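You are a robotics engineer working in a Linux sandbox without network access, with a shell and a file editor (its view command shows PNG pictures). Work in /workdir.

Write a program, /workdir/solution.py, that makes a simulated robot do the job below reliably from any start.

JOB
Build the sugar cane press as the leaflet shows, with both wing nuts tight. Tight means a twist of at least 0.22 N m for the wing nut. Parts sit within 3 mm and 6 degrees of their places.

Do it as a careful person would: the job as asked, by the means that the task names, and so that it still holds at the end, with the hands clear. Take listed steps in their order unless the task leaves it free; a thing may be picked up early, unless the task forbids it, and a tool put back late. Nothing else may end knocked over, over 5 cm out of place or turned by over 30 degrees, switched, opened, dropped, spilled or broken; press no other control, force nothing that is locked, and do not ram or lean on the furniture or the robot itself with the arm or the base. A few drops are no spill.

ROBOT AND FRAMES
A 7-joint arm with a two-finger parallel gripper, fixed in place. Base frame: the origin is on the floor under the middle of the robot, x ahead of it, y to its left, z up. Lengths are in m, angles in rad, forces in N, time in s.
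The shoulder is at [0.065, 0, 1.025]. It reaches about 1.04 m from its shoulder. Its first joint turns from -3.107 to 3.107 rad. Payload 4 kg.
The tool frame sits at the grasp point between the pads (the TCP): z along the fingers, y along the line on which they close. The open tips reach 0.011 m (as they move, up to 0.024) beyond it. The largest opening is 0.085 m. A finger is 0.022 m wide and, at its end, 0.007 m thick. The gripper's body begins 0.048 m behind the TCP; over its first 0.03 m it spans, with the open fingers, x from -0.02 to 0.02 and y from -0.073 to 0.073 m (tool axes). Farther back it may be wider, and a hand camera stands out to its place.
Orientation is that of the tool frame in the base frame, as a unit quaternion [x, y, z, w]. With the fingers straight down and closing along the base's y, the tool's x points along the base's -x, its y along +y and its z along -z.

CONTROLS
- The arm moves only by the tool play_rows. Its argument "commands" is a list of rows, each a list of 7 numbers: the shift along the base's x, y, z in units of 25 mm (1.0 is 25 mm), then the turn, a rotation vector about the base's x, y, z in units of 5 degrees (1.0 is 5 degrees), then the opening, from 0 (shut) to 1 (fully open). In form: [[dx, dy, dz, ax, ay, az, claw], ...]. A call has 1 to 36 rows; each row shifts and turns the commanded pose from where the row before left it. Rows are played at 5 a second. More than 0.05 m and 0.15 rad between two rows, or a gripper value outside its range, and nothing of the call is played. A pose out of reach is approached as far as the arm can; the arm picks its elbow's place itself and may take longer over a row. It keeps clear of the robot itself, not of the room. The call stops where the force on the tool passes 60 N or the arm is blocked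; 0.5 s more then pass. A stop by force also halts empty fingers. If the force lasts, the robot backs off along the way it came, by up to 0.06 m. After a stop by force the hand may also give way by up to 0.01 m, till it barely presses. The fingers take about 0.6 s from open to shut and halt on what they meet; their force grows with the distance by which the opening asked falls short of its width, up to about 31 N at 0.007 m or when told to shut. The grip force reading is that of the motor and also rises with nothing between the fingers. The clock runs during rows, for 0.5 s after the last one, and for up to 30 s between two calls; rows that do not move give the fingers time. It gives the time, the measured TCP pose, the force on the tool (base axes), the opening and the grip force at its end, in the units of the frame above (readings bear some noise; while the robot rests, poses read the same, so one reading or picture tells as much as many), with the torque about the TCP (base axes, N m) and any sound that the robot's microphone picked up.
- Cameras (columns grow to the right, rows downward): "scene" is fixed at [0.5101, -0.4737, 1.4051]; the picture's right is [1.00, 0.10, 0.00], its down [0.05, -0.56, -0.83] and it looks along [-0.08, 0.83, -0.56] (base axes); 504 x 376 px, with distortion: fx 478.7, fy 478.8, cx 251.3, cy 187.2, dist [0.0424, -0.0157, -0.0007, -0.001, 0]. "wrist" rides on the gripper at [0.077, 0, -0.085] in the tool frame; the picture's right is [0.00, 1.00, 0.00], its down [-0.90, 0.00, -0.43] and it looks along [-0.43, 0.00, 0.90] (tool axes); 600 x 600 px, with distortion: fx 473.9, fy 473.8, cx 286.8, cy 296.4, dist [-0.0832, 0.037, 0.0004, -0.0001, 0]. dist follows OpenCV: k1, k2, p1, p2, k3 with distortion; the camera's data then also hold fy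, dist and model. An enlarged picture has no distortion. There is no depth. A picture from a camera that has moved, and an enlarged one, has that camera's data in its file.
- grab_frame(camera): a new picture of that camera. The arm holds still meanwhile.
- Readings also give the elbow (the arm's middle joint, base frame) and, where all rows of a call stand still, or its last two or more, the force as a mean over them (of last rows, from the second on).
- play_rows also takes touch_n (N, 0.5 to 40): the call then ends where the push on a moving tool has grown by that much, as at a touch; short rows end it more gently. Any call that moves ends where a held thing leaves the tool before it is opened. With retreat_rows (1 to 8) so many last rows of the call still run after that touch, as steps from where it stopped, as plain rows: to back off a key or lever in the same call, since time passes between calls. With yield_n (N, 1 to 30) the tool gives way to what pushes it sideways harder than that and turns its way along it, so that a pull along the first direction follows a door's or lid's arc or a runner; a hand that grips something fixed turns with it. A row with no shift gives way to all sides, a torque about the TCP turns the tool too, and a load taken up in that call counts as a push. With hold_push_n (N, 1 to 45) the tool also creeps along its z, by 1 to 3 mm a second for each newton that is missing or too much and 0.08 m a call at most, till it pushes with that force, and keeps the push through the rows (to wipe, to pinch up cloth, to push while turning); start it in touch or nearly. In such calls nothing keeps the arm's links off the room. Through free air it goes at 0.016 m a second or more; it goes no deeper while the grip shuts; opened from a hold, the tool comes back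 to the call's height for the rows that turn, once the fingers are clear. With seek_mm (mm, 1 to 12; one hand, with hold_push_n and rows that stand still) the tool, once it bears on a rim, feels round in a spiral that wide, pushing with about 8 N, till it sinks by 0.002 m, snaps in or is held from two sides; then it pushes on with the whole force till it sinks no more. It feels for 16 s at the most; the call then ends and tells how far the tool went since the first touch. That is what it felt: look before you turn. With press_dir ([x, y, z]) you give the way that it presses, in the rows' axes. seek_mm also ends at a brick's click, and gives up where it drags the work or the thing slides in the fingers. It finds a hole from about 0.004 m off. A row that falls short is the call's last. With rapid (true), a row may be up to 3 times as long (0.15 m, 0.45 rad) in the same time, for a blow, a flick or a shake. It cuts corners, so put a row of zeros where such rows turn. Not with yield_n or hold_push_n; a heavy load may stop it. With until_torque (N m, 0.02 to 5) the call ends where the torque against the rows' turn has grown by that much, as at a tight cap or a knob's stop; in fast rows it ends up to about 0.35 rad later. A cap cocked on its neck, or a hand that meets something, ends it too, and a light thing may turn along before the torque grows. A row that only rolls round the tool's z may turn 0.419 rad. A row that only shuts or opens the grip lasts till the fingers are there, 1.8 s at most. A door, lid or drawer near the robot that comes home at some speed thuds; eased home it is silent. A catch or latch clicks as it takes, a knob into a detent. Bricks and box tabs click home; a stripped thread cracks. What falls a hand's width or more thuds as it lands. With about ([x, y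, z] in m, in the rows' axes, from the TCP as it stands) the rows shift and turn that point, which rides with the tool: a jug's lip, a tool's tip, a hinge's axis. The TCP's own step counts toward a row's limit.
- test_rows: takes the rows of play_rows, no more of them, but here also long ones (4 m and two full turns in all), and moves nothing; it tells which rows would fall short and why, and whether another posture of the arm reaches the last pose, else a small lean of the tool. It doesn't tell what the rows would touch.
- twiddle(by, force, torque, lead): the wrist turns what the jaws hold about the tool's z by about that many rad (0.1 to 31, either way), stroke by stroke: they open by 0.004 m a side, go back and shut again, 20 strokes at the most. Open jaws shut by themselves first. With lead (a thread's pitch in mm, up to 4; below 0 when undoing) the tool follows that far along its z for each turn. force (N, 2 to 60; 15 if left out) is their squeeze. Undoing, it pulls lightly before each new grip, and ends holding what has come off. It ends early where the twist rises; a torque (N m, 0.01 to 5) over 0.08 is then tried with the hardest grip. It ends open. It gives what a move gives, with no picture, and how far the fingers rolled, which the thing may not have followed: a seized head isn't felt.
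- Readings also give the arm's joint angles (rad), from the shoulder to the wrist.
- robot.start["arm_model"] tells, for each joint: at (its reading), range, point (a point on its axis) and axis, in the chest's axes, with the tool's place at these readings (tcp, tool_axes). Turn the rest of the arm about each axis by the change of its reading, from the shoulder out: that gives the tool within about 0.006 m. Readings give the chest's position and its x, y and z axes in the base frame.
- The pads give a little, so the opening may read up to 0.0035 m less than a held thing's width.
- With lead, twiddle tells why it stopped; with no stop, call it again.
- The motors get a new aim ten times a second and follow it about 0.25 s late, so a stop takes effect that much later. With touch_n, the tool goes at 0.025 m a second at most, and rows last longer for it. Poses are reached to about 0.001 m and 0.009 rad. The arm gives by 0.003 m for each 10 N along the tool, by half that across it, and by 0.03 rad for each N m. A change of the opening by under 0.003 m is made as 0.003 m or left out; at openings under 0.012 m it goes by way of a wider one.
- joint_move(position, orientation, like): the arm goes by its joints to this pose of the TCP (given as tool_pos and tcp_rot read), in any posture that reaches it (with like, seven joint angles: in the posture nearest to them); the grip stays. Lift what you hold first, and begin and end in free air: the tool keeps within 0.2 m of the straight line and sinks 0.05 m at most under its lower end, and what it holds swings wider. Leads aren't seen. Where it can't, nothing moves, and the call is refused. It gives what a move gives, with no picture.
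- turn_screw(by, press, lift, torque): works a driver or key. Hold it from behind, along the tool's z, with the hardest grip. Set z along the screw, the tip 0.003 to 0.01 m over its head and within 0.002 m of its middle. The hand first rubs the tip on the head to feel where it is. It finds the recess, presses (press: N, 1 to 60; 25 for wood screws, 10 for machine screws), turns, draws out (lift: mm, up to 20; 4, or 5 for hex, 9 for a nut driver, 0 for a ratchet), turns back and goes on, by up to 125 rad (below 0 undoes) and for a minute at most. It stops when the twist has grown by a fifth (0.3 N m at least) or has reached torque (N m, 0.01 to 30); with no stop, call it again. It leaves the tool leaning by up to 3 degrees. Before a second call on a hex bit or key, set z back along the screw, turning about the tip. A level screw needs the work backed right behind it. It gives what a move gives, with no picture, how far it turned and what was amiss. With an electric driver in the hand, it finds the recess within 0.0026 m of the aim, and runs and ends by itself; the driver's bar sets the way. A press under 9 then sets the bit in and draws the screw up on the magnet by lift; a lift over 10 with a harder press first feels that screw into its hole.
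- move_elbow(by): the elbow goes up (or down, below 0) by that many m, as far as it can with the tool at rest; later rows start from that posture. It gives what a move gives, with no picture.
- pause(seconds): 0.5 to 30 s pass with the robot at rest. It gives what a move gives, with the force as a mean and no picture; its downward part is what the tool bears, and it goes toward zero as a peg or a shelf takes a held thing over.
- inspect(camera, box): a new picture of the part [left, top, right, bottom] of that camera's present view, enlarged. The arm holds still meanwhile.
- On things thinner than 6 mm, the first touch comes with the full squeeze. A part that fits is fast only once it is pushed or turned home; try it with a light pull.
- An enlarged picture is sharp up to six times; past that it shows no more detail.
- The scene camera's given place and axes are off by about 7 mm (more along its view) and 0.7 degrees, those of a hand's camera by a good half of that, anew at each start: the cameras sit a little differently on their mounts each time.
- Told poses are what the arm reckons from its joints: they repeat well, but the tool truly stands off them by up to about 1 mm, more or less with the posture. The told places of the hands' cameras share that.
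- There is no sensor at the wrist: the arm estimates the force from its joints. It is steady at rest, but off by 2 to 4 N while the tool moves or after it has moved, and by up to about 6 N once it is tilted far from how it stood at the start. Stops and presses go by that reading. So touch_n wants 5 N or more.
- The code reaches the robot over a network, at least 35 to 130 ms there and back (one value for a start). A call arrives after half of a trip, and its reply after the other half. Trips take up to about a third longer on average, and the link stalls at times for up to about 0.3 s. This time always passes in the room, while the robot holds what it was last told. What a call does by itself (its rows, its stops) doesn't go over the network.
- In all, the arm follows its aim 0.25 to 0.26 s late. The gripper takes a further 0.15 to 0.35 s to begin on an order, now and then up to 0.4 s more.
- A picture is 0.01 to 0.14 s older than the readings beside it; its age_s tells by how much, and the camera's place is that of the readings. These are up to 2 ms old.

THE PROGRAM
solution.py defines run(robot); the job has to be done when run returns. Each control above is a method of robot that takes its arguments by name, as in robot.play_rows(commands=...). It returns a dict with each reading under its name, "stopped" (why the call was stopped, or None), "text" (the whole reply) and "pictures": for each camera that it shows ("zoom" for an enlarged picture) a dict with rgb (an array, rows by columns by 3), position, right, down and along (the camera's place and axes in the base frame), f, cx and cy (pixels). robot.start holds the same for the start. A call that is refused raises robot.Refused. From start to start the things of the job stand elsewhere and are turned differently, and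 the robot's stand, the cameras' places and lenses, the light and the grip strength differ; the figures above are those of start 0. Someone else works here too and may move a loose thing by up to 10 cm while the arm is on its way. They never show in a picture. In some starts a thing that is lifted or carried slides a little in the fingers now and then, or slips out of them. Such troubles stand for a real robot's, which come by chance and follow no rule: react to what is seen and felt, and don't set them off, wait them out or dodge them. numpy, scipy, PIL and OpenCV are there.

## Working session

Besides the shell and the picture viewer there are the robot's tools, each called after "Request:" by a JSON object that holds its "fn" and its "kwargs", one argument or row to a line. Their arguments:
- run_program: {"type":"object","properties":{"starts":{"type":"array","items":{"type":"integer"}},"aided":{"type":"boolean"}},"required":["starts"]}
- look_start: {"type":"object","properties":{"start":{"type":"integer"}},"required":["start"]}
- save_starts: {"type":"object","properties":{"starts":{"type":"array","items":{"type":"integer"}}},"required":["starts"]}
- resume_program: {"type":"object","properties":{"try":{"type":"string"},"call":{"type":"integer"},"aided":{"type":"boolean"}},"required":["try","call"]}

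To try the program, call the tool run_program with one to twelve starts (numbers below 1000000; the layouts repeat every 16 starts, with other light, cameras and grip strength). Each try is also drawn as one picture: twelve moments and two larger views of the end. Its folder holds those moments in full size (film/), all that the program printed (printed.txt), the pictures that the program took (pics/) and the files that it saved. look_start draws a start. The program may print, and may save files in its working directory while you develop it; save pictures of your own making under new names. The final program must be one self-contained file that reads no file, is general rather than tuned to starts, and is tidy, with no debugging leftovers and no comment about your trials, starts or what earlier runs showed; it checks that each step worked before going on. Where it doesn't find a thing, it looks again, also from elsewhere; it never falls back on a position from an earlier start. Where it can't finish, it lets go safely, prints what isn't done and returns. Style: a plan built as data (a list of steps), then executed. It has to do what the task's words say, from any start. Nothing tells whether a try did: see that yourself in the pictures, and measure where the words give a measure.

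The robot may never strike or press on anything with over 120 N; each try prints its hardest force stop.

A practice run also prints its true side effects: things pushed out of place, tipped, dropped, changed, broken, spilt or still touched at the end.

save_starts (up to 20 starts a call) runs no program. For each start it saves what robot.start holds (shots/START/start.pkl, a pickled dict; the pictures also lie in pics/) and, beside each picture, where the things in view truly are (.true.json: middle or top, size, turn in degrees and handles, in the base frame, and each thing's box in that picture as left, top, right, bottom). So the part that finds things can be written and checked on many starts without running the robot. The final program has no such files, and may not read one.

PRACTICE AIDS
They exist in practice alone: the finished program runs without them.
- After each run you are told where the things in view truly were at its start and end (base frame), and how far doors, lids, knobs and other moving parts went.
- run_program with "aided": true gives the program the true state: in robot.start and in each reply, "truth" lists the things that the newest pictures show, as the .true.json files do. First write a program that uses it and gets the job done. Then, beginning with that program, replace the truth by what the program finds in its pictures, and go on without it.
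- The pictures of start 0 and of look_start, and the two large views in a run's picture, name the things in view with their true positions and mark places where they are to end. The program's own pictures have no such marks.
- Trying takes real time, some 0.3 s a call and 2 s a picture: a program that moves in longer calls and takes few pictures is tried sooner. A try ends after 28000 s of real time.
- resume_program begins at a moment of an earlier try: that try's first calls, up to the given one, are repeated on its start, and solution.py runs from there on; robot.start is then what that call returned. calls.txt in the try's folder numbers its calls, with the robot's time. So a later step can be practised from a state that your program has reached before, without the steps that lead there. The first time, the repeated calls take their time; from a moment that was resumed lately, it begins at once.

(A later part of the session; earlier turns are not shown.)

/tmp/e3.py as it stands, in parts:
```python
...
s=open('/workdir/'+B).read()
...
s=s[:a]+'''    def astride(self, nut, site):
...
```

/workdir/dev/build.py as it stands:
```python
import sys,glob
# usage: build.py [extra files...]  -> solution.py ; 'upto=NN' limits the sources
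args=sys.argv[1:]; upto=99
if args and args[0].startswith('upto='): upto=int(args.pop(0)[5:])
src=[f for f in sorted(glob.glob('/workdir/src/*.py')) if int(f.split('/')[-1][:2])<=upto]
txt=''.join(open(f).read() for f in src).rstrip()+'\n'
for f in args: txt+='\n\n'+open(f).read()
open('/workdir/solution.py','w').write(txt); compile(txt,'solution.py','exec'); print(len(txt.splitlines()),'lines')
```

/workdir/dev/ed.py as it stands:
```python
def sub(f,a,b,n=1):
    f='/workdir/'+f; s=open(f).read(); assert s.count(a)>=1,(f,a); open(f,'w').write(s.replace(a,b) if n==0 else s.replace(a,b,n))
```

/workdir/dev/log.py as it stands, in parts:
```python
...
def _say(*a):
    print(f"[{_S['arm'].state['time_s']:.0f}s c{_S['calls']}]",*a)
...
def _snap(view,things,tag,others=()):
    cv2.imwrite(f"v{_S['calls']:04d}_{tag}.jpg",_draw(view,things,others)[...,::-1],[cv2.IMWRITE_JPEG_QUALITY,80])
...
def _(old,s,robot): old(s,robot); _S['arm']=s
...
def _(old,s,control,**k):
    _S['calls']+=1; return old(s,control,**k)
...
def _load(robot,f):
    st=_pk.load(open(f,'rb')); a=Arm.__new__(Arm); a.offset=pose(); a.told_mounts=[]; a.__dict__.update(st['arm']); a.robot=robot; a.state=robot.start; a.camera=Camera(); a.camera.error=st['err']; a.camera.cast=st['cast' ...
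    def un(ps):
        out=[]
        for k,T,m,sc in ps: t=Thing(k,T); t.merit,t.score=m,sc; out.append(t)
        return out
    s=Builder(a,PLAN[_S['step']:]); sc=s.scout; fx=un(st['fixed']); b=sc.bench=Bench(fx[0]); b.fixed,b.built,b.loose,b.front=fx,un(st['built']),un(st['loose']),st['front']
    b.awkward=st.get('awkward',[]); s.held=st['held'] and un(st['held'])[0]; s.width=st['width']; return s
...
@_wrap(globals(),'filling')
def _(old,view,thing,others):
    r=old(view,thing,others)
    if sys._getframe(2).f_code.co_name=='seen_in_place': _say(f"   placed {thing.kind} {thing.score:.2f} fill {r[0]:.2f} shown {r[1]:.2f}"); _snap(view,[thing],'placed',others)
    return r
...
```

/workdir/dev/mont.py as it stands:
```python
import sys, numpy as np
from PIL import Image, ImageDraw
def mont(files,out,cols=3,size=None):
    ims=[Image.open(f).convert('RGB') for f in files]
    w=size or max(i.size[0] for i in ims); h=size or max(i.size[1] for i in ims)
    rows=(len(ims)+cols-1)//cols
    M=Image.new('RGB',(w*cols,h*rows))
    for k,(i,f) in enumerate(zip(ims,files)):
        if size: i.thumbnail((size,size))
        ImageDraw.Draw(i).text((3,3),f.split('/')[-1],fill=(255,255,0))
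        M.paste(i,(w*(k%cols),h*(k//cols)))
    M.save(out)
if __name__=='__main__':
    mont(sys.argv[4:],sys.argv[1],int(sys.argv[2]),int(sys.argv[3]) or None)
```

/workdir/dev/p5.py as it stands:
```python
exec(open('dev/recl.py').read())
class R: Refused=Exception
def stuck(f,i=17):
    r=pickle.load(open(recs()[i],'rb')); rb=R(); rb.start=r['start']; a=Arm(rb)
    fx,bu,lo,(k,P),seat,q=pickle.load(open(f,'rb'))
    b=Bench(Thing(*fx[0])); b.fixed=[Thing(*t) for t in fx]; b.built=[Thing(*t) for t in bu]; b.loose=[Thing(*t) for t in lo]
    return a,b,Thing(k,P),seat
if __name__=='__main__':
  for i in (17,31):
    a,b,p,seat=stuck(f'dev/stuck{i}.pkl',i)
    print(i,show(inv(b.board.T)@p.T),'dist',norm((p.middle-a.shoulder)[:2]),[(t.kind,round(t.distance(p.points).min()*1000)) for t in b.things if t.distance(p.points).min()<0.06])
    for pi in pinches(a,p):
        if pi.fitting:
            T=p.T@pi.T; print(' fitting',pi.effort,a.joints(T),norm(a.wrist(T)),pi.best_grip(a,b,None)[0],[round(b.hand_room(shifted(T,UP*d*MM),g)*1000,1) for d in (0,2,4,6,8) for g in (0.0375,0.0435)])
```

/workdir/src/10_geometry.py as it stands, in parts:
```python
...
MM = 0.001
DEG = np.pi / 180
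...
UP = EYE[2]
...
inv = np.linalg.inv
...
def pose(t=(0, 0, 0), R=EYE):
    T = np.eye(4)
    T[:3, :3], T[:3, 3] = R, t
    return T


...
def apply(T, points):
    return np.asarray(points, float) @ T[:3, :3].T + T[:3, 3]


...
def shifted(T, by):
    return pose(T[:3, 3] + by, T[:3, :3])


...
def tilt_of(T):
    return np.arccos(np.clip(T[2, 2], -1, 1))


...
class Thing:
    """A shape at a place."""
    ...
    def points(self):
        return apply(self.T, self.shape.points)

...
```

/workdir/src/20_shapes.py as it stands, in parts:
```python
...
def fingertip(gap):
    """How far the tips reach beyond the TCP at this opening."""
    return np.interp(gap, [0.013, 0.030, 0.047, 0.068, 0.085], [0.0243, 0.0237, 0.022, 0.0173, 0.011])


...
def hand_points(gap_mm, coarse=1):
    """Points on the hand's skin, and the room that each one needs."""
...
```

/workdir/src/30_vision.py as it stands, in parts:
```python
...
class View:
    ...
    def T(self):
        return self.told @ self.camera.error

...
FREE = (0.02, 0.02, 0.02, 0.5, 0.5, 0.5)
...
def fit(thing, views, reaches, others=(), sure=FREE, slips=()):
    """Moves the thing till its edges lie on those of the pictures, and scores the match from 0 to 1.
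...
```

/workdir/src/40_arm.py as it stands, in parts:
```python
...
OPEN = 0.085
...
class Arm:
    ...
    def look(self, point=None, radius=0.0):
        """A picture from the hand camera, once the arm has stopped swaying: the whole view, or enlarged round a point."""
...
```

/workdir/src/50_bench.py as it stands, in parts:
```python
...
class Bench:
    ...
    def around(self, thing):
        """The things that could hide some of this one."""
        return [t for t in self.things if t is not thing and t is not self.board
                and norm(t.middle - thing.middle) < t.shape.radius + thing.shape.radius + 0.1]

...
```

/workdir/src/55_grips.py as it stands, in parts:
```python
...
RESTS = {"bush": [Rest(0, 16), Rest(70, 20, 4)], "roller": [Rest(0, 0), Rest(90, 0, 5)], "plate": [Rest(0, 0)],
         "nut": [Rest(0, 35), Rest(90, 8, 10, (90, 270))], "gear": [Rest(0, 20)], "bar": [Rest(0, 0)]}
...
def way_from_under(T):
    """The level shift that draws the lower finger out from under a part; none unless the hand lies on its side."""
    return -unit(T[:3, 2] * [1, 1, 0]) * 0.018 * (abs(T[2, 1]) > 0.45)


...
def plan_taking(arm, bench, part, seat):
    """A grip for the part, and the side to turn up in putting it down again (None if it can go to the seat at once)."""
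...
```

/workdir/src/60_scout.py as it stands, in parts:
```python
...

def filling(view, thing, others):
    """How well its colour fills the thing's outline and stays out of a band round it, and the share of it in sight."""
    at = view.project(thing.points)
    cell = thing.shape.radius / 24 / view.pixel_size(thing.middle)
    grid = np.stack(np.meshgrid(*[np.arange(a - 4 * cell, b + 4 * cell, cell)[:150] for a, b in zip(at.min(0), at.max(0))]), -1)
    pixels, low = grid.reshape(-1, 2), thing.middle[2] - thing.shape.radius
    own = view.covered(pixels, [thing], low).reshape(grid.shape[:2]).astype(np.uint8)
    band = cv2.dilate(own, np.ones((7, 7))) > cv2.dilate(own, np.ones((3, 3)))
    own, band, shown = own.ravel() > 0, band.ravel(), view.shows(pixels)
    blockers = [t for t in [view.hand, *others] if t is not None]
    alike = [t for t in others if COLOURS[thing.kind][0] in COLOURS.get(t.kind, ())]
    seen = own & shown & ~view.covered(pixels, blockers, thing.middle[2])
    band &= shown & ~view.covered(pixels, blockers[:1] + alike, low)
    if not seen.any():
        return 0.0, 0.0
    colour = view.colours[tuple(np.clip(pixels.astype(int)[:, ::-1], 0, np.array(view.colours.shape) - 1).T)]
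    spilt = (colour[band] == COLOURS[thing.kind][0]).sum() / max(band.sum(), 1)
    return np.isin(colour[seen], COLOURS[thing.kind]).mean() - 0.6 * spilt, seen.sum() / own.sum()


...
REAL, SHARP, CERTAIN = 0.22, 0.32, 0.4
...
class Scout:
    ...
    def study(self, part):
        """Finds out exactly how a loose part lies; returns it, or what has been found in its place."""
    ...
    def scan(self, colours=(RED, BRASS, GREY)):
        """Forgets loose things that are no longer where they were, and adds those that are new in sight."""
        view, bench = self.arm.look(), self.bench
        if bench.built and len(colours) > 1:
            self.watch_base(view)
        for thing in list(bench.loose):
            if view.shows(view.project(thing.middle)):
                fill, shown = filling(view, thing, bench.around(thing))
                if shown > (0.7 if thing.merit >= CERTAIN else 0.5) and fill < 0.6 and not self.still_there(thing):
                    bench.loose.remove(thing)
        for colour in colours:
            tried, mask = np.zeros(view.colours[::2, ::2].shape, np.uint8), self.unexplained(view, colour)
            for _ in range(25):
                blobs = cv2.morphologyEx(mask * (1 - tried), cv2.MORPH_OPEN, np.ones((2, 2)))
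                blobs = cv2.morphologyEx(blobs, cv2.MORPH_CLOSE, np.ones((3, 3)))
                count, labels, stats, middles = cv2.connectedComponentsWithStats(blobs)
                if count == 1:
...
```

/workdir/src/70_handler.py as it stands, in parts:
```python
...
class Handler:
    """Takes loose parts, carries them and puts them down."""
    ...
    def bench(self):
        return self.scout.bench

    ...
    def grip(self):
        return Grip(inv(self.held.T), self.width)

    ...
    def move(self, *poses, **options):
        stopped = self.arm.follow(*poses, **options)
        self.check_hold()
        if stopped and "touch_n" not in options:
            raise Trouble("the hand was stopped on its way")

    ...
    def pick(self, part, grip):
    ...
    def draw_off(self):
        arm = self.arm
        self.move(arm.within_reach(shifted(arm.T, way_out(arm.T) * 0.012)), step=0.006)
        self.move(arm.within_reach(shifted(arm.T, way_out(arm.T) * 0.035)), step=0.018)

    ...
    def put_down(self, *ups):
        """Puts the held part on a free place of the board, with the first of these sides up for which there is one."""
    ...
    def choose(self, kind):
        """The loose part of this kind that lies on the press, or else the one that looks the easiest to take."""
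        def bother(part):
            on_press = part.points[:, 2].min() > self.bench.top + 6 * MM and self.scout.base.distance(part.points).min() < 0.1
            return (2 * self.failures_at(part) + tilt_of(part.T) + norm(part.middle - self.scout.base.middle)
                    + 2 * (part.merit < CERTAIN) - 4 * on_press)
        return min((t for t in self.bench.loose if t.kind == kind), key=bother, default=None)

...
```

```bash
cd /workdir; cat > dev/t7.py <<'E'
def _topple(b,part):
    old=RESTS['nut']; RESTS['nut']=[old[1]]
    try: g,up=plan_taking(b.arm,b.bench,part,None); b.pick(part,g)
    finally: RESTS['nut']=old
    return b.put_down(up)
def _look(b,P,tag):
    v=b.arm.look(P.middle,0.024); th=fit(Thing('nut',P.T),[v],(3,2,1),sure=FREE); _say('     ',tag,f'{th.score:.2f} tilt {tilt_of(th.T)/DEG:.0f} low {(th.points[:,2].min()-b.bench.top)*1000:.1f} gap {b.arm.gap*1000:.1f} tool',b.arm.T[:3,3]*1000,'F',np.array(b.arm.state['ft_force'])); _snap(v,[],'rel_'+tag); return th
def _release(s):
    arm=s.arm
    if not(s.held.kind=='nut' and way_from_under(arm.T).any()): return _old_release(s)
    P=s.load; s.held=None; pts,need=hand_points(12); _say('      hand low',(apply(arm.T,pts)[:,2].min()-s.bench.top)*1000,'nut low',(P.points[:,2].min()-s.bench.top)*1000, 'tip',apply(inv(P.T)@arm.T,UP*fingertip(0.012))*1000)
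    P=_look(s,P,'a')
    arm.grip(s.width+4*MM); P=_look(s,P,'b'); T=arm.T; w=way_from_under(T)+UP*1.5*MM
    s.move(shifted(T,w*0.2),step=0.002); P=_look(s,P,'c')
    s.move(shifted(T,w),step=0.002); P=_look(s,P,'d')
    s.draw_off()
_old_release=Handler.release; Handler.release=_release
def run(robot):
    b=_load(robot,'/workdir/runs/047_start52/ck912.pkl'); part=b.choose('nut'); n=0
    try:
        while n<4:
            b.arm.asked_gap=OPEN; part=b.scout.study(part); t=tilt_of(part.T)/DEG
            if t<60: part=_topple(b,part); continue
            g,up=plan_taking(b.arm,b.bench,part,None); b.pick(part,g); part=b.put_down(up); n+=t<100
        b.scout.study(part)
    except Exception: print(_tb.format_exc()[-1500:])
E
python3 dev/build.py dev/log.py dev/t7.py
```

```text
2224 lines
```

Request:
{"fn": "resume_program", "kwargs": {
  "try": "047_start52",
  "call": 912
}}

```text
start 52: the program ran to its end; ended at 1225 s after 260 calls; force stops 0; side effects: none; picture: runs/053_start52/film.png
truly, at the start (base frame, m): red press base middle [0.367, 0.46, 0.817], turned -52.0 degrees; brass bush middle [0.146, 0.378, 0.753], turned 148.0 degrees; brass bush middle [0.189, 0.792, 0.762], turned -38.0 degrees; fluted roller middle [0.024, 0.575, 0.816], turned -100.0 degrees; iron gear middle [0.579, 0.209, 0.758], turned -86.0 degrees; brass bush middle [0.194, 0.554, 0.762], turned -40.0 degrees; brass bush middle [0.008, 0.707, 0.75], turned 19.0 degrees; fluted roller middle [0.417, 0.594, 0.816], turned 138.0 degrees; iron gear middle [0.513, 0.052, 0.758], turned -121.0 degrees; brass bush middle [0.229, 0.661, 0.762], turned -113.0 degrees; brass bush middle [0.242, 0.752, 0.762], turned -32.0 degrees; fluted roller middle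 [0.304, 0.649, 0.816], turned 135.0 degrees; iron gear middle [0.659, 0.105, 0.758], turned -119.0 degrees; red top plate middle [0.646, 0.282, 0.766], turned -46.0 degrees; turning bar middle [0.293, 0.32, 0.787], turned -46.0 degrees; wing nut middle [0.457, 0.142, 0.76], turned 4.0 degrees
truly, at the end (base frame, m): red press base middle [0.367, 0.46, 0.817], turned -52.0 degrees; brass bush middle [0.344, 0.48, 0.866], turned -113.0 degrees; brass bush middle [0.388, 0.474, 0.866], turned -74.0 degrees; fluted roller middle [0.344, 0.48, 0.84], turned -130.0 degrees; iron gear middle [0.579, 0.209, 0.758], turned -86.0 degrees; brass bush middle [0.382, 0.431, 0.866], turned 157.0 degrees; fluted roller middle [0.382, 0.431, 0.84], turned 140.0 degrees; iron gear middle [0.513, 0.052, 0.758], turned -121.0 degrees; fluted roller middle [0.387, 0.475, 0.84], turned 39.0 degrees; iron gear middle [0.659, 0.105, 0.758], turned -119.0 degrees; red top plate middle [0.375, 0.465, 0.862], turned -52.0 degrees; turning bar middle [0.293, 0.32, 0.787], turned -46.0 degrees; wing nut middle [0.455, 0.142, 0.76], turned 6.0 degrees; wing nut middle [0.599, 0.061, 0.763], turned 39.0 degrees; bar rest middle [0.296, 0.322, 0.762], turned -46.0 degrees; green work board middle [0.377, 0.399, 0.756], turned -46.0 degrees
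.   0.2] turn [-0.6 -1.1 -0.1]
[1127s c1072]    guarded6 free left [-0.6 -0.1  3.8] F [-2.6  0.2  0.9]
[1127s c1072]       hand low 0.8935096413686949 nut low 0.9860257878480105 tip [-0.8  6.1  5.6]
[1127s c1073]       a 0.65 tilt 35 low 0.4 gap 12.0 tool [609.5  43.1 778.9] F [-2.6  0.2  0.9]
[1128s c1075]       b 0.59 tilt 37 low -1.3 gap 15.6 tool [609.9  43.7 778.7] F [-2.2 -0.7 -1.1]
[1129s c1077]       c 0.28 tilt 31 low -4.5 gap 16.0 tool [611.7  40.7 779.5] F [-1.8 -1.  -0.5]
[1131s c1079]       d 0.22 tilt 21 low 1.9 gap 15.6 tool [617.3  26.5 779.5] F [-2.4 -0.2 -0.2]
[1133s c1081]   put [396.  -72.6  -0. ] yaw -93.6 lean [-0.  0.]
[1143s c1097]   study nut score 0.56 moved 2.1 tilt 1 [397.8 -73.6   0.1] yaw 85.1 lean [-0.4  0.6]
[1143s c1097]   plan w37.5 play 6.0 lean 44 up 86 1.6s
[1149s c1100]    pick nut 0.62 shift [ 0.9 -1.4  0. ] turn [-1.1 -0.6 -1.7]
[1152s c1102]    guarded8 free left [ 0.4  0.4 -0.3] F [-2.7  0.2 -0.8]
[1156s c1106]    load 0.51/0.52 gap 38.0 shift [-1.5  0.2 -0.7] turn [ 0.1 -0.8  1.3]
[1161s c1109]    load 0.53/0.55 gap 38.0 shift [-0.2  0.   0.3] turn [-0.5 -0.1 -0. ]
[1165s c1112]    guarded6 free left [0.  0.7 2.7] F [-2.2 -0.1  2.2]
[1168s c1115]   put [382.2 -63.6   8.4] yaw 46.4 lean [59.3 62.3]
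[1180s c1134]   study nut score 0.51 moved 2.6 tilt 89 [380.8 -65.6   8.4] yaw 65.9 lean [62. 64.]
[1180s c1134]   plan w11.9 play 6.0 lean 8 up 35 3.5s
[1190s c1138]    pick nut 0.59 shift [0.1 0.2 0. ] turn [-0.7  0.8 -0.6]
[1193s c1140]    guarded8 free left [ 0.5 -0.7 -0.2] F [-1.6  0.1 -2.1]
[1196s c1144]    load 0.55/0.57 gap 12.0 shift [-0.2 -0.  -0.1] turn [ 1.6 -0.7  0.2]
[1203s c1147]    load 0.55/0.55 gap 12.0 shift [ 0.1 -0.  -0.1] turn [ 0.7  0.6 -0.2]
[1206s c1149]    guarded6 free left [-0.1  0.4  3.2] F [-1.7  0.4  0.8]
[1206s c1149]       hand low -0.8832205729172316 nut low 0.42141153435260037 tip [-1.4  4.4  5.8]
[1206s c1150]       a 0.57 tilt 37 low 0.7 gap 12.0 tool [610.2  44.8 777.1] F [-1.7  0.4  0.8]
[1208s c1152]       b 0.65 tilt 35 low 0.2 gap 16.0 tool [610.1  44.8 777.7] F [-1.8  1.4  2.3]
[1209s c1154]       c 0.41 tilt 31 low -2.1 gap 16.0 tool [611.8  41.2 777.3] F [-1.1  2.2  2.6]
[1211s c1156]       d 0.12 tilt 33 low 5.0 gap 16.3 tool [618.   29.6 778.5] F [-1.7  0.7  0.7]
[1214s c1158]   put [396.  -72.7  -0. ] yaw -93.6 lean [-0.  0.]
[1219s c1168]   scan +roller[220, 39, 21]t93m0.29
[1225s c1172]   study nut score 0.48 moved 2.2 tilt 0 [398.2 -72.4   0. ] yaw 85.9 lean [-0.1 -0.1]
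```

```bash
cd /workdir; grep -E "hand low|      [abcd] |study" runs/053_start52/printed.txt | cut -c1-150; python3 dev/mont.py pics/m.png 4 300 runs/053_start52/v*_rel_*.jpg
```

```text
[954s c928]   study nut score 0.56 moved 0.6 tilt 89 [150.3 -23.9   8.4] yaw 73.6 lean [51.7 72.4]
[978s c942]       hand low 0.6034773188573483 nut low 0.7277512317442891 tip [-0.3  5.   6. ]
[978s c943]       a 0.57 tilt 35 low 0.5 gap 12.0 tool [447.3 107.7 778.9] F [-1.8  0.9  2. ]
[980s c945]       b 0.59 tilt 31 low 0.5 gap 16.3 tool [447.5 107.5 779. ] F [-1.2  1.8  1.2]
[981s c947]       c 0.52 tilt 23 low 0.1 gap 16.3 tool [444.9 104.7 779.3] F [-1.2  2.6 -0.3]
[983s c949]       d 0.32 tilt 11 low 7.1 gap 16.3 tool [438.5  91.6 781.1] F [-1.8  2.  -1.6]
[998s c964]   study nut score 0.59 moved 1.9 tilt 9 [ 250.8 -133.5    1.4] yaw -166.4 lean [-6.3  7.1]
[1031s c988]   study nut score 0.54 moved 2.8 tilt 90 [339.4 -54.6   8.5] yaw -93.8 lean [-35.6 -83. ]
[1053s c1001]       hand low 1.5409474833828485 nut low 1.0262167678439793 tip [-1.8  5.2  6.1]
[1053s c1002]       a 0.62 tilt 35 low 1.2 gap 12.0 tool [610.6  45.1 779.3] F [-3.  -0.3  1.6]
[1054s c1004]       b 0.15 tilt 33 low -1.7 gap 16.3 tool [609.8  44.9 779.1] F [-2.4 -0.3  0.4]
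[1055s c1006]       c 0.16 tilt 32 low 1.8 gap 16.3 tool [611.9  42.4 779.7] F [-1.9  0.5  0.1]
[1058s c1008]       d 0.10 tilt 36 low 1.2 gap 16.3 tool [617.7  28.6 779.4] F [-1.8 -0.6  0.7]
[1073s c1028]   study nut score 0.56 moved 21.3 tilt 123 [383.7 -70.6  13.6] yaw -120.8 lean [ -62.3 -106. ]
[1106s c1059]   study nut score 0.60 moved 3.2 tilt 90 [399.9 -75.4   8.5] yaw -111.8 lean [-59.1 -68.3]
[1127s c1072]       hand low 0.8935096413686949 nut low 0.9860257878480105 tip [-0.8  6.1  5.6]
[1127s c1073]       a 0.65 tilt 35 low 0.4 gap 12.0 tool [609.5  43.1 778.9] F [-2.6  0.2  0.9]
[1128s c1075]       b 0.59 tilt 37 low -1.3 gap 15.6 tool [609.9  43.7 778.7] F [-2.2 -0.7 -1.1]
[1129s c1077]       c 0.28 tilt 31 low -4.5 gap 16.0 tool [611.7  40.7 779.5] F [-1.8 -1.  -0.5]
[1131s c1079]       d 0.22 tilt 21 low 1.9 gap 15.6 tool [617.3  26.5 779.5] F [-2.4 -0.2 -0.2]
[1143s c1097]   study nut score 0.56 moved 2.1 tilt 1 [397.8 -73.6   0.1] yaw 85.1 lean [-0.4  0.6]
[1180s c1134]   study nut score 0.51 moved 2.6 tilt 89 [380.8 -65.6   8.4] yaw 65.9 lean [62. 64.]
[1206s c1149]       hand low -0.8832205729172316 nut low 0.42141153435260037 tip [-1.4  4.4  5.8]
[1206s c1150]       a 0.57 tilt 37 low 0.7 gap 12.0 tool [610.2  44.8 777.1] F [-1.7  0.4  0.8]
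[1208s c1152]       b 0.65 tilt 35 low 0.2 gap 16.0 tool [610.1  44.8 777.7] F [-1.8  1.4  2.3]
[1209s c1154]       c 0.41 tilt 31 low -2.1 gap 16.0 tool [611.8  41.2 777.3] F [-1.1  2.2  2.6]
[1211s c1156]       d 0.12 tilt 33 low 5.0 gap 16.3 tool [618.   29.6 778.5] F [-1.7  0.7  0.7]
[1225s c1172]   study nut score 0.48 moved 2.2 tilt 0 [398.2 -72.4   0. ] yaw 85.9 lean [-0.1 -0.1]
```

View /workdir/pics/m.png

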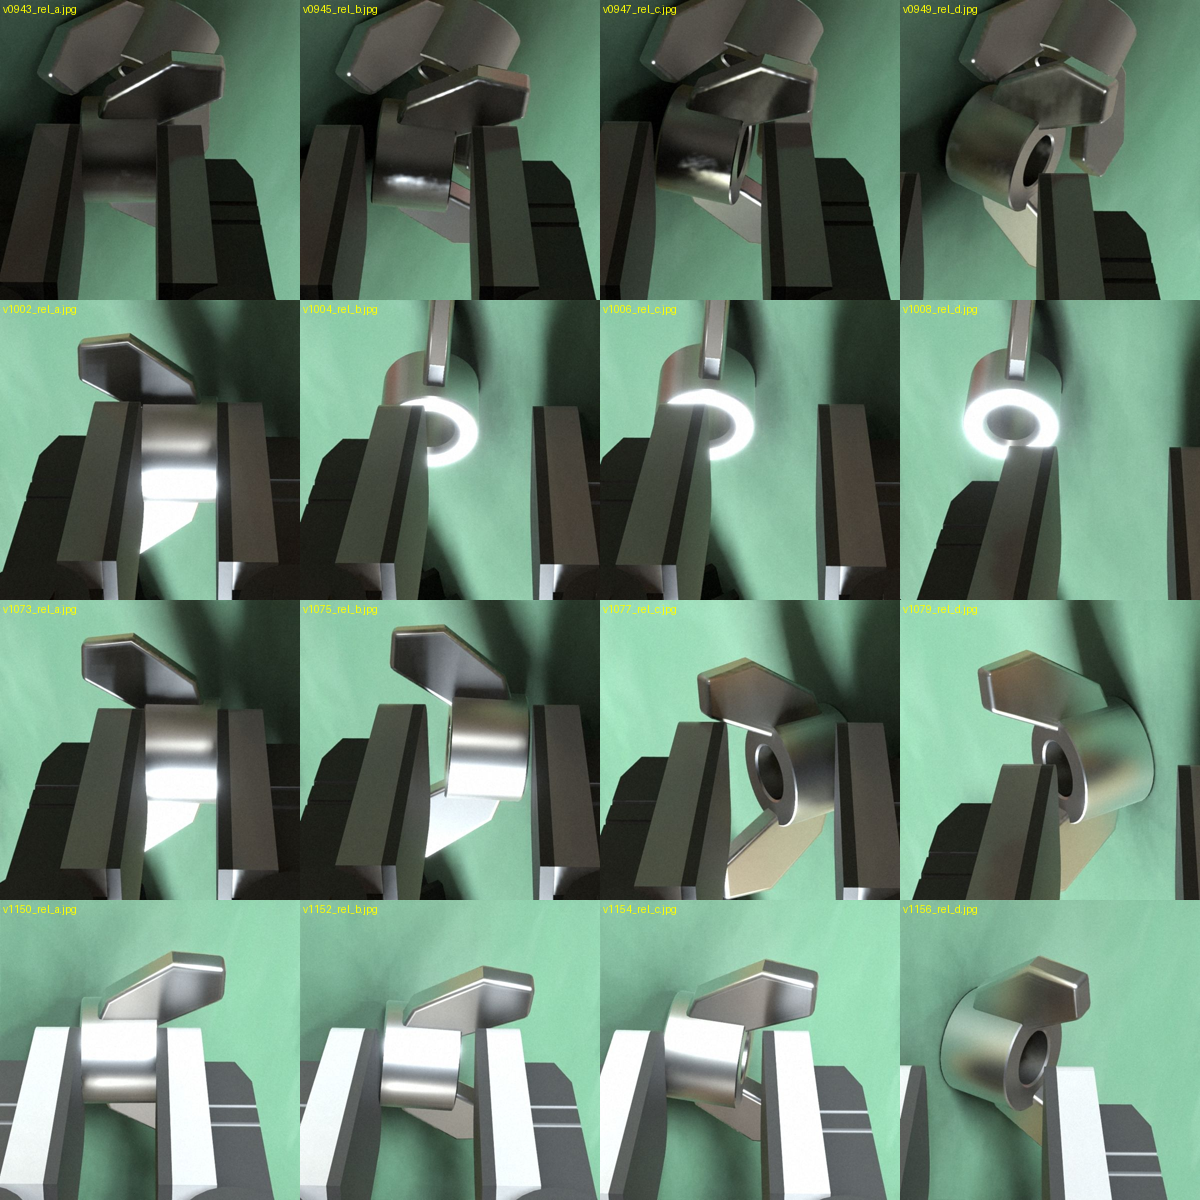

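```bash
cd /workdir; cat > dev/t7.py <<'E'
def _topple(b,part):
    old=RESTS['nut']; RESTS['nut']=[old[1]]
    try: g,up=plan_taking(b.arm,b.bench,part,None); b.pick(part,g)
    finally: RESTS['nut']=old
    return b.put_down(up)
def _look(b,P,tag):
    v=b.arm.look(P.middle,0.024); th=fit(Thing('nut',P.T),[v],(3,2,1),sure=FREE); _say('     ',tag,f'{th.score:.2f} tilt {tilt_of(th.T)/DEG:.0f} low {(th.points[:,2].min()-b.bench.top)*1000:.1f} gap {b.arm.gap*1000:.1f} tool',b.arm.T[:3,3]*1000,'F',np.array(b.arm.state['ft_force'])); _snap(v,[],'rel_'+tag); return th
def _release(s):
    arm=s.arm
    if not(s.held.kind=='nut' and way_from_under(arm.T).any()): return _old_release(s)
    P=s.load; s.held=None; pts,need=hand_points(12); _say('      hand low',(apply(arm.T,pts)[:,2].min()-s.bench.top)*1000,'nut low',(P.points[:,2].min()-s.bench.top)*1000, 'tip',apply(inv(P.T)@arm.T,UP*fingertip(0.012))*1000)
    P=_look(s,P,'a')
    s.move(shifted(arm.T,-UP*1.0*MM)); arm.grip(s.width+0.8*MM); P=_look(s,P,'b')
    arm.grip(s.width+4*MM); P=_look(s,P,'c'); T=arm.T; w=way_from_under(T)+UP*2.5*MM
    s.move(shifted(T,w),step=0.002)
    s.draw_off()
_old_release=Handler.release; Handler.release=_release
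def run(robot):
    b=_load(robot,'/workdir/runs/047_start52/ck912.pkl'); part=b.choose('nut'); n=0; b.bench.loose.append(Thing('nut',b.bench.board.T@pose([.232,-.114,0])))
    try:
        while n<10:
            b.arm.asked_gap=OPEN; part=b.scout.study(part); t=tilt_of(part.T)/DEG
            if t<60: part=_topple(b,part); continue
            g,up=plan_taking(b.arm,b.bench,part,None); b.pick(part,g); part=b.put_down(up); n+=t<100
            if n%2: b.bench.awkward.append(part.middle)
        b.scout.study(part)
    except Exception: print(_tb.format_exc()[-1500:])
E
python3 dev/build.py dev/log.py dev/t7.py; awk '/== find the parts/{p=1} /== fit the lower back/{p=0} p' runs/047_start52/printed.txt | cut -c1-250; cat dev/p6.py
```

```text
2225 lines
[39s c26] == find the parts
[45s c42]   scan +bush[-238, -25, 10]t1m0.67 +bush[-293, 75, 10]t1m0.68 +bush[-415, 136, 10]t1m0.62 +bush[-349, 147, 10]t1m0.64 +bush[-478, -53, -2]t180m0.52 +roller[-371, -136, 64]t8m0.33 +roller[-231, 120, 64]t0m0.33
[52s c52]   scan +bar[0, -115, 36]t0m0.60 +bush[-144, -180, 2]t72m0.55 +roller[-115, 165, 64]t2m0.36 +gear[278, 17, 6]t0m0.54 +nut[161, -27, 8]t90m0.45
[58s c59]   scan +plate[270, 116, 13]t0m0.68 +gear[345, -141, 10]t10m0.50 +gear[409, 2, 10]t9m0.48 +nut[242, -119, 8]t90m0.43
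[71s c69]   scan +nut[-328, -93, 20]t122m0.24
[75s c73]   study roller score 0.46 moved 1.8 tilt 0 [-370.8 -133.7    0. ] yaw 34.3 lean [0.1 0.1]
[82s c80]   study roller score 0.52 moved 0.4 tilt 0 [-231.5  120.3    0. ] yaw 89.6 lean [ 0.2 -0.2]
[89s c86]   study roller score 0.49 moved 0.6 tilt 0 [-115.   164.8    0. ] yaw 96.1 lean [0.2 0.4]
[89s c86] survey {'bush': 6, 'roller': 3, 'bar': 1, 'gear': 3, 'nut': 3, 'plate': 1}
exec(open('dev/p5.py').read().split("if __name__")[0])
for f in sys.argv[1:]:
    a,b,p,seat=stuck(f); B=inv(b.board.T)
    print(f,show(B@p.T),[(t.kind,np.round(apply(B,t.middle)*1000).astype(int).tolist(),round(t.distance(p.points).min()*1000)) for t in b.things if t.distance(p.points).min()<0.05])
    b.loose=[t for t in b.loose if norm(t.middle-p.middle)>0.015]+[p]
    t0=time.time(); r=plan_taking(a,b,p,seat); print(r and (r[0].width,r[0].play,r[1]),time.time()-t0)
```

Request:
{"fn": "resume_program", "kwargs": {
  "try": "047_start52",
  "call": 912
}}

```text
start 52: the program ran to its end; ended at 977 s after 35 calls; force stops 0; side effects: none; picture: runs/054_start52/film.png
truly, at the start (base frame, m): red press base middle [0.367, 0.46, 0.817], turned -52.0 degrees; brass bush middle [0.146, 0.378, 0.753], turned 148.0 degrees; brass bush middle [0.189, 0.792, 0.762], turned -38.0 degrees; fluted roller middle [0.024, 0.575, 0.816], turned -100.0 degrees; iron gear middle [0.579, 0.209, 0.758], turned -86.0 degrees; brass bush middle [0.194, 0.554, 0.762], turned -40.0 degrees; brass bush middle [0.008, 0.707, 0.75], turned 19.0 degrees; fluted roller middle [0.417, 0.594, 0.816], turned 138.0 degrees; iron gear middle [0.513, 0.052, 0.758], turned -121.0 degrees; brass bush middle [0.229, 0.661, 0.762], turned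 -113.0 degrees; brass bush middle [0.242, 0.752, 0.762], turned -32.0 degrees; fluted roller middle [0.304, 0.649, 0.816], turned 135.0 degrees; iron gear middle [0.659, 0.105, 0.758], turned -119.0 degrees; red top plate middle [0.646, 0.282, 0.766], turned -46.0 degrees; turning bar middle [0.293, 0.32, 0.787], turned -46.0 degrees; wing nut middle [0.457, 0.142, 0.76], turned 4.0 degrees
truly, at the end (base frame, m): red press base middle [0.367, 0.46, 0.817], turned -52.0 degrees; brass bush middle [0.344, 0.48, 0.866], turned -113.0 degrees; brass bush middle [0.388, 0.474, 0.866], turned -74.0 degrees; fluted roller middle [0.344, 0.48, 0.84], turned -130.0 degrees; iron gear middle [0.579, 0.209, 0.758], turned -86.0 degrees; brass bush middle [0.382, 0.431, 0.866], turned 157.0 degrees; fluted roller middle [0.382, 0.431, 0.84], turned 140.0 degrees; iron gear middle [0.513, 0.052, 0.758], turned -121.0 degrees; fluted roller middle [0.387, 0.475, 0.84], turned 39.0 degrees; iron gear middle [0.659, 0.105, 0.758], turned -119.0 degrees; red top plate middle [0.375, 0.465, 0.862], turned -52.0 degrees; turning bar middle [0.293, 0.32, 0.787], turned -46.0 degrees; wing nut middle [0.455, 0.141, 0.76], turned 3.0 degrees; wing nut middle [0.46, 0.167, 0.76], turned -152.0 degrees; bar rest middle [0.296, 0.322, 0.762], turned -46.0 degrees; green work board middle [0.377, 0.399, 0.756], turned -46.0 degrees
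[948s c932]   scan -nut[242, -119, 8]t90m0.43 -nut[232, -114, 11]t0m1.00
[958s c936]   study nut score 0.55 moved 0.3 tilt 89 [150.4 -24.2   8.4] yaw 73.6 lean [51.5 72.1]
[958s c936]   plan w11.9 play 6.0 lean 8 up 35 3.6s
[963s c938]    pick nut 0.61 shift [ 0.4  0.3 -0. ] turn [-0.4  0.1  0.2]
[966s c940]    guarded8 free left [0.6 0.  0.1] F [-0.2 -0.8 -0.2]
[969s c944]    load 0.54/0.54 gap 12.0 shift [-0.   0.1 -0. ] turn [ 0.3 -0.  -0.6]
[977s c947]    call play_rows stop: stopped in row 4: the held thing left the tool; the commanded pose is now the measured one F [-1.   1.3  1.9] gap 0.0 q3 -1.19 
[977s c947]    trouble: the hand was stopped on its way
[977s c947]    trouble: the nut is not in the fingers
[977s c947]    LOST gap 0.0 for 11.9
in <lambda>
    new=lambda *a,**k:f(old,*a,**k)
                      ~^^^^^^^^^^^^
  File "solution.py", line 2076, in _
    r=old(s,*a); r or _say('   NOT ARRIVED',(s.arm.T-a[0])[:3,3]*1000,s.arm.q); return r
  File "solution.py", line 1275, in go
    raise Trouble("the hand was stopped on its way")
<run_path>.Trouble: the hand was stopped on its way

During handling of the above exception, another exception occurred:

Traceback (most recent call last):
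  File "solution.py", line 2222, in run
    g,up=plan_taking(b.arm,b.bench,part,None); b.pick(part,g); part=b.put_down(up); n+=t<100
                                                                    ~~~~~~~~~~^^^^
  File "solution.py", line 2061, in <lambda>
    new=lambda *a,**k:f(old,*a,**k)
                      ~^^^^^^^^^^^^
  File "solution.py", line 2141, in _
    p=old(s,*up); _say('  put',_rel(s,p.T)); return p
  File "solution.py", line 1669, in put_down
    self.travel(arm.within_reach(shifted(P @ self.grip.T, UP * 0.025)))
    ~~~~~~~~~~~^^^^^^^^^^^^^^^^^^^^^^^^^^^^^^^^^^^^^^^^^^^^^^^^^^^^^^^^
  File "solution.py", line 1575, in travel
    self.check_hold()
    ~~~~~~~~~~~~~~~^^
  File "solution.py", line 2061, in <lambda>
    new=lambda *a,**k:f(old,*a,**k)
                      ~^^^^^^^^^^^^
  File "solution.py", line 2072, in _
    try: old(s)
         ~~~^^^
  File "solution.py", line 1563, in check_hold
    raise Trouble(f"the {kind} is not in the fingers")
<run_path>.Trouble: the nut is not in the fingers
```

```bash
cd /workdir; ls runs/054_start52/ runs/054_start52/pics | head -60 | tr '\n' ' '; python3 dev/mont.py pics/m.png 2 600 runs/054_start52/v0932_scan.jpg runs/047_start52/v0059_scan.jpg; grep -n "nut\[" runs/047_start52/printed.txt | cut -c1-200 | head
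```

```text
runs/054_start52/: calls.txt film film.png pics printed.txt solution.py v0932_scan.jpg v0936_study.jpg v0938_pick.jpg v0944_load.jpg  runs/054_start52/pics: 1003_zoom.json 1003_zoom.png 971_zoom.json 971_zoom.png 973_zoom.json 973_zoom.png 974_zoom.json 974_zoom.png 975_zoom.json 975_zoom.png 976_zoom.json 976_zoom.png 977_zoom.json 977_zoom.png 978_zoom.json 978_zoom.png 979_zoom.json 979_zoom.png 980_zoom.json 980_zoom.png 981_zoom.json 981_zoom.png 982_zoom.json 982_zoom.png 983_zoom.json 983_zoom.png 984_zoom.json 984_zoom.png 985_zoom.json 985_zoom.png 986_zoom.json 986_zoom.png 987_zoom.json 987_zoom.png 988_zoom.json 988_zoom.png 989_zoom.json 989_zoom.png 990_zoom.json 990_zoom.png 991_zoom.json 991_zoom.png 993_zoom.json 993_zoom.png 995_zoom.json 995_zoom.png 997_zoom.json 9:[52s c52]   scan +bar[0, -115, 36]t0m0.60 +bush[-144, -180, 2]t72m0.55 +roller[-115, 165, 64]t2m0.36 +gear[278, 17, 6]t0m0.54 +nut[161, -27, 8]t90m0.45
10:[58s c59]   scan +plate[270, 116, 13]t0m0.68 +gear[345, -141, 10]t10m0.50 +gear[409, 2, 10]t9m0.48 +nut[242, -119, 8]t90m0.43
11:[71s c69]   scan +nut[-328, -93, 20]t122m0.24
17:[92s c92]   scan -nut[-328, -93, 20]t122m0.24
52:[178s c178]   scan +nut[-108, -183, 2]t48m0.26 +nut[-142, -154, 19]t132m0.27
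77:[236s c231]   scan -nut[-142, -154, 19]t132m0.27
78:[244s c239]   scan -nut[-108, -183, 2]t48m0.26
79:[249s c253]   scan +nut[261, -199, 3]t75m0.22
80:[260s c258]   scan +nut[3, -69, 12]t129m0.25
82:[270s c270]   scan -nut[261, -199, 3]t75m0.22
```

View /workdir/pics/m.png

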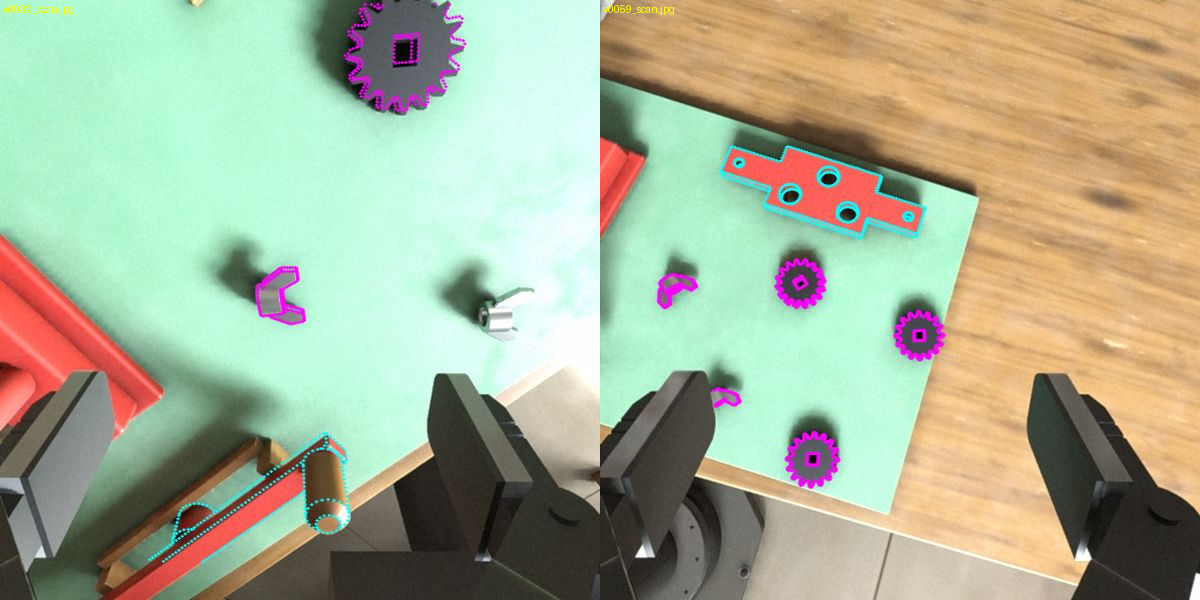

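```bash
cd /workdir; export OMP_NUM_THREADS=1 OPENBLAS_NUM_THREADS=1; python3 - <<'E'
exec(open('/workdir/dev/ed.py').read())
sub('src/60_scout.py','def filling(view, thing, others):','def filling(view, thing, others, fussy=True):')
sub('src/60_scout.py','.mean() - 0.6 * spilt, seen','.mean() - 0.6 * fussy * spilt, seen')
sub('src/60_scout.py','''                fill, shown = filling(view, thing, bench.around(thing))
''','''                fill, shown = filling(view, thing, bench.around(thing), thing.merit < CERTAIN)
''')
sub('dev/log.py','''def _(old,view,thing,others):
    r=old(view,thing,others)''','''def _(old,view,thing,others,*a):
    r=old(view,thing,others,*a)''')
E
cat dev/p5.py | head -40; cat dev/p1.py | head -50; python3 dev/p6.py runs/047_start52/stuck1619.pkl
```

```text
exec(open('dev/recl.py').read())
class R: Refused=Exception
def stuck(f,i=17):
    r=pickle.load(open(recs()[i],'rb')); rb=R(); rb.start=r['start']; a=Arm(rb)
    fx,bu,lo,(k,P),seat,q=pickle.load(open(f,'rb'))
    b=Bench(Thing(*fx[0])); b.fixed=[Thing(*t) for t in fx]; b.built=[Thing(*t) for t in bu]; b.loose=[Thing(*t) for t in lo]
    return a,b,Thing(k,P),seat
if __name__=='__main__':
  for i in (17,31):
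    a,b,p,seat=stuck(f'dev/stuck{i}.pkl',i)
    print(i,show(inv(b.board.T)@p.T),'dist',norm((p.middle-a.shoulder)[:2]),[(t.kind,round(t.distance(p.points).min()*1000)) for t in b.things if t.distance(p.points).min()<0.06])
    for pi in pinches(a,p):
        if pi.fitting:
            T=p.T@pi.T; print(' fitting',pi.effort,a.joints(T),norm(a.wrist(T)),pi.best_grip(a,b,None)[0],[round(b.hand_room(shifted(T,UP*d*MM),g)*1000,1) for d in (0,2,4,6,8) for g in (0.0375,0.0435)])
exec(open('dev/recl.py').read())
from multiprocessing import Pool
cv2.setNumThreads(1)
class R: Refused=Exception
SE=[('bush',a,17) for a in AXLES]+[('roller',a,18.6) for a in AXLES]+[('plate',(0,0),99.5)]+[('bush',a,99.9) for a in AXLES]+[('nut',a,111.5) for a in STUDS]+[('gear',a,119.5) for a in AXLES]+[('bar',KING,131.5)]
def test(i):
    r=pickle.load(open(recs()[i],'rb')); rb=R(); rb.start=r['start']; a=Arm(rb); tr=truth(r)
    err,cast,B,L,T=pickle.load(open(f'dev/prep{i}.pkl','rb'))
    b=Bench(Thing('board',B)); b.fixed.append(Thing('leaflet',L)); b.built=[Thing('base',T)]
    for k,P in pickle.load(open(f'dev/found{i}.pkl','rb')):
        th=Thing(k,P); c=[t for t in tr if t['kind']==k and norm(t['c']-th.middle)<0.02]
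        if k=='nut':
            if abs(apply(inv(B),th.middle)[0])>0.5 or abs(P[2,0])>0.7: continue
            cam=Camera(); cam.error,cam.cast=err,cast; r2=load(i); W=views(r2,cam); c_=th.middle
            V=[crop(r2,n,cam,c_,0.04,400) for n in range(6) if W[n].shows(W[n].project(c_),20) and not W[n].hand.hides(c_[None],W[n].eye)[0]][:3]
            th=search(V,'nut',V[0].project(c_),th.points[:,2].min(),[],[P]); sc=Scout(a); sc.bench=b; sc.settle(th,th.middle+UP,0.004)
        elif not c: continue
        elif c[0]['tilt']<3 or (k=='gear' and c[0]['tilt']>177): 
            R_=rz(yaw_of(P)); th.T=pose(c[0]['c']-R_@th.shape.middle,R_)
        b.loose.append(th)
    out=f'{i-16}:'
    for k,at,z in SE:
        seat=T@pose([at[0]*MM,at[1]*MM,z*MM]); done=False
        for p in sorted([t for t in b.loose if t.kind==k],key=lambda t:tilt_of(t.T)):
            s=''
            for n in range(4):
                t0=time.time(); pl=plan_taking(a,b,p,seat); dt=time.time()-t0
                if pl is None: s+=f' [{k} t{tilt_of(p.T)/DEG:.0f} STUCK {dt:.0f}s]'; break
                g,up=pl; W=p.T@g.T
                if up is None:
                    s+=f' {k[:2]}'+(f'({dt:.0f}s)' if dt>3 else '')+(f'p{g.play/MM:.0f}' if g.play<0.005 else ''); done=True; break
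                with b.without(p): P=resting(a,b,k,g,up,free_spots(a,b,p.middle))
                tilt=tilt_of(P)
                s+=f' <{k[:2]} t{tilt_of(p.T)/DEG:.0f} r{np.arcsin(p.T[2,0])/DEG*(k=="nut"):.0f} w{g.width/MM:.0f} l{180-tilt_of(W)/DEG:.0f}>{180-tilt_of(P@g.T)/DEG:.0f} t{abs(tilt)/DEG:.0f} {dt:.0f}s>'
                if abs(tilt)<0.6: P=pose(np.r_[P[:2,3],b.top],rz(yaw_of(P)))
                elif k=='bush': P=pose(np.r_[P[:2,3],b.top],rz(np.arctan2(P[1,2],P[0,2])))@pose([0,0,0.0085],ry(68*DEG))
                p.T=P
            out+=s
            if done: b.loose.remove(p); break
        if not done: out+=f' NO-{k}'
        b.built.append(Thing(k,seat))
    return out
if __name__=='__main__':
    with Pool(2) as p: print('\n'.join(p.map(test,[int(x) for x in sys.argv[1:]] or list(recs()),1)))
runs/047_start52/stuck1619.pkl [112.11  -7.81  21.65] yaw 20.5 lean [171.59  50.59] [('board', [0, 0, -6], 0), ('base', [-52, 35, 68], 24)]
None 1.5173940658569336
```

```bash
cd /workdir; for f in runs/0[3-9]*/printed.txt; do s=$(grep -E "trouble: the \w+ is not in the fingers" $f | sed 's/.*trouble: the \(\w*\) .*/\1/' | tr '\n' ' '); n=$(grep -c "^\[.*== " $f); echo "${f:5:-12} steps $n: $s"; done | grep -v "steps [0-3]:" 
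```

```text
036_start3 steps 8: 
037_start32 steps 18: 
037_start33 steps 18: 
037_start34 steps 18: 
037_start36 steps 18: 
041_start35 steps 18: 
041_start37 steps 18: 
041_start38 steps 18: 
041_start39 steps 18: 
041_start40 steps 18: 
041_start41 steps 4: 
041_start42 steps 18: 
041_start43 steps 6: 
041_start44 steps 12: 
041_start45 steps 18: 
041_start46 steps 18: 
041_start47 steps 18: 
047_start48 steps 20: 
047_start49 steps 20: 
047_start50 steps 20: 
047_start52 steps 14: roller bush bush bush nut 
047_start56 steps 20: bush nut nut gear 
047_start57 steps 20: bush 
047_start59 steps 20: 
```

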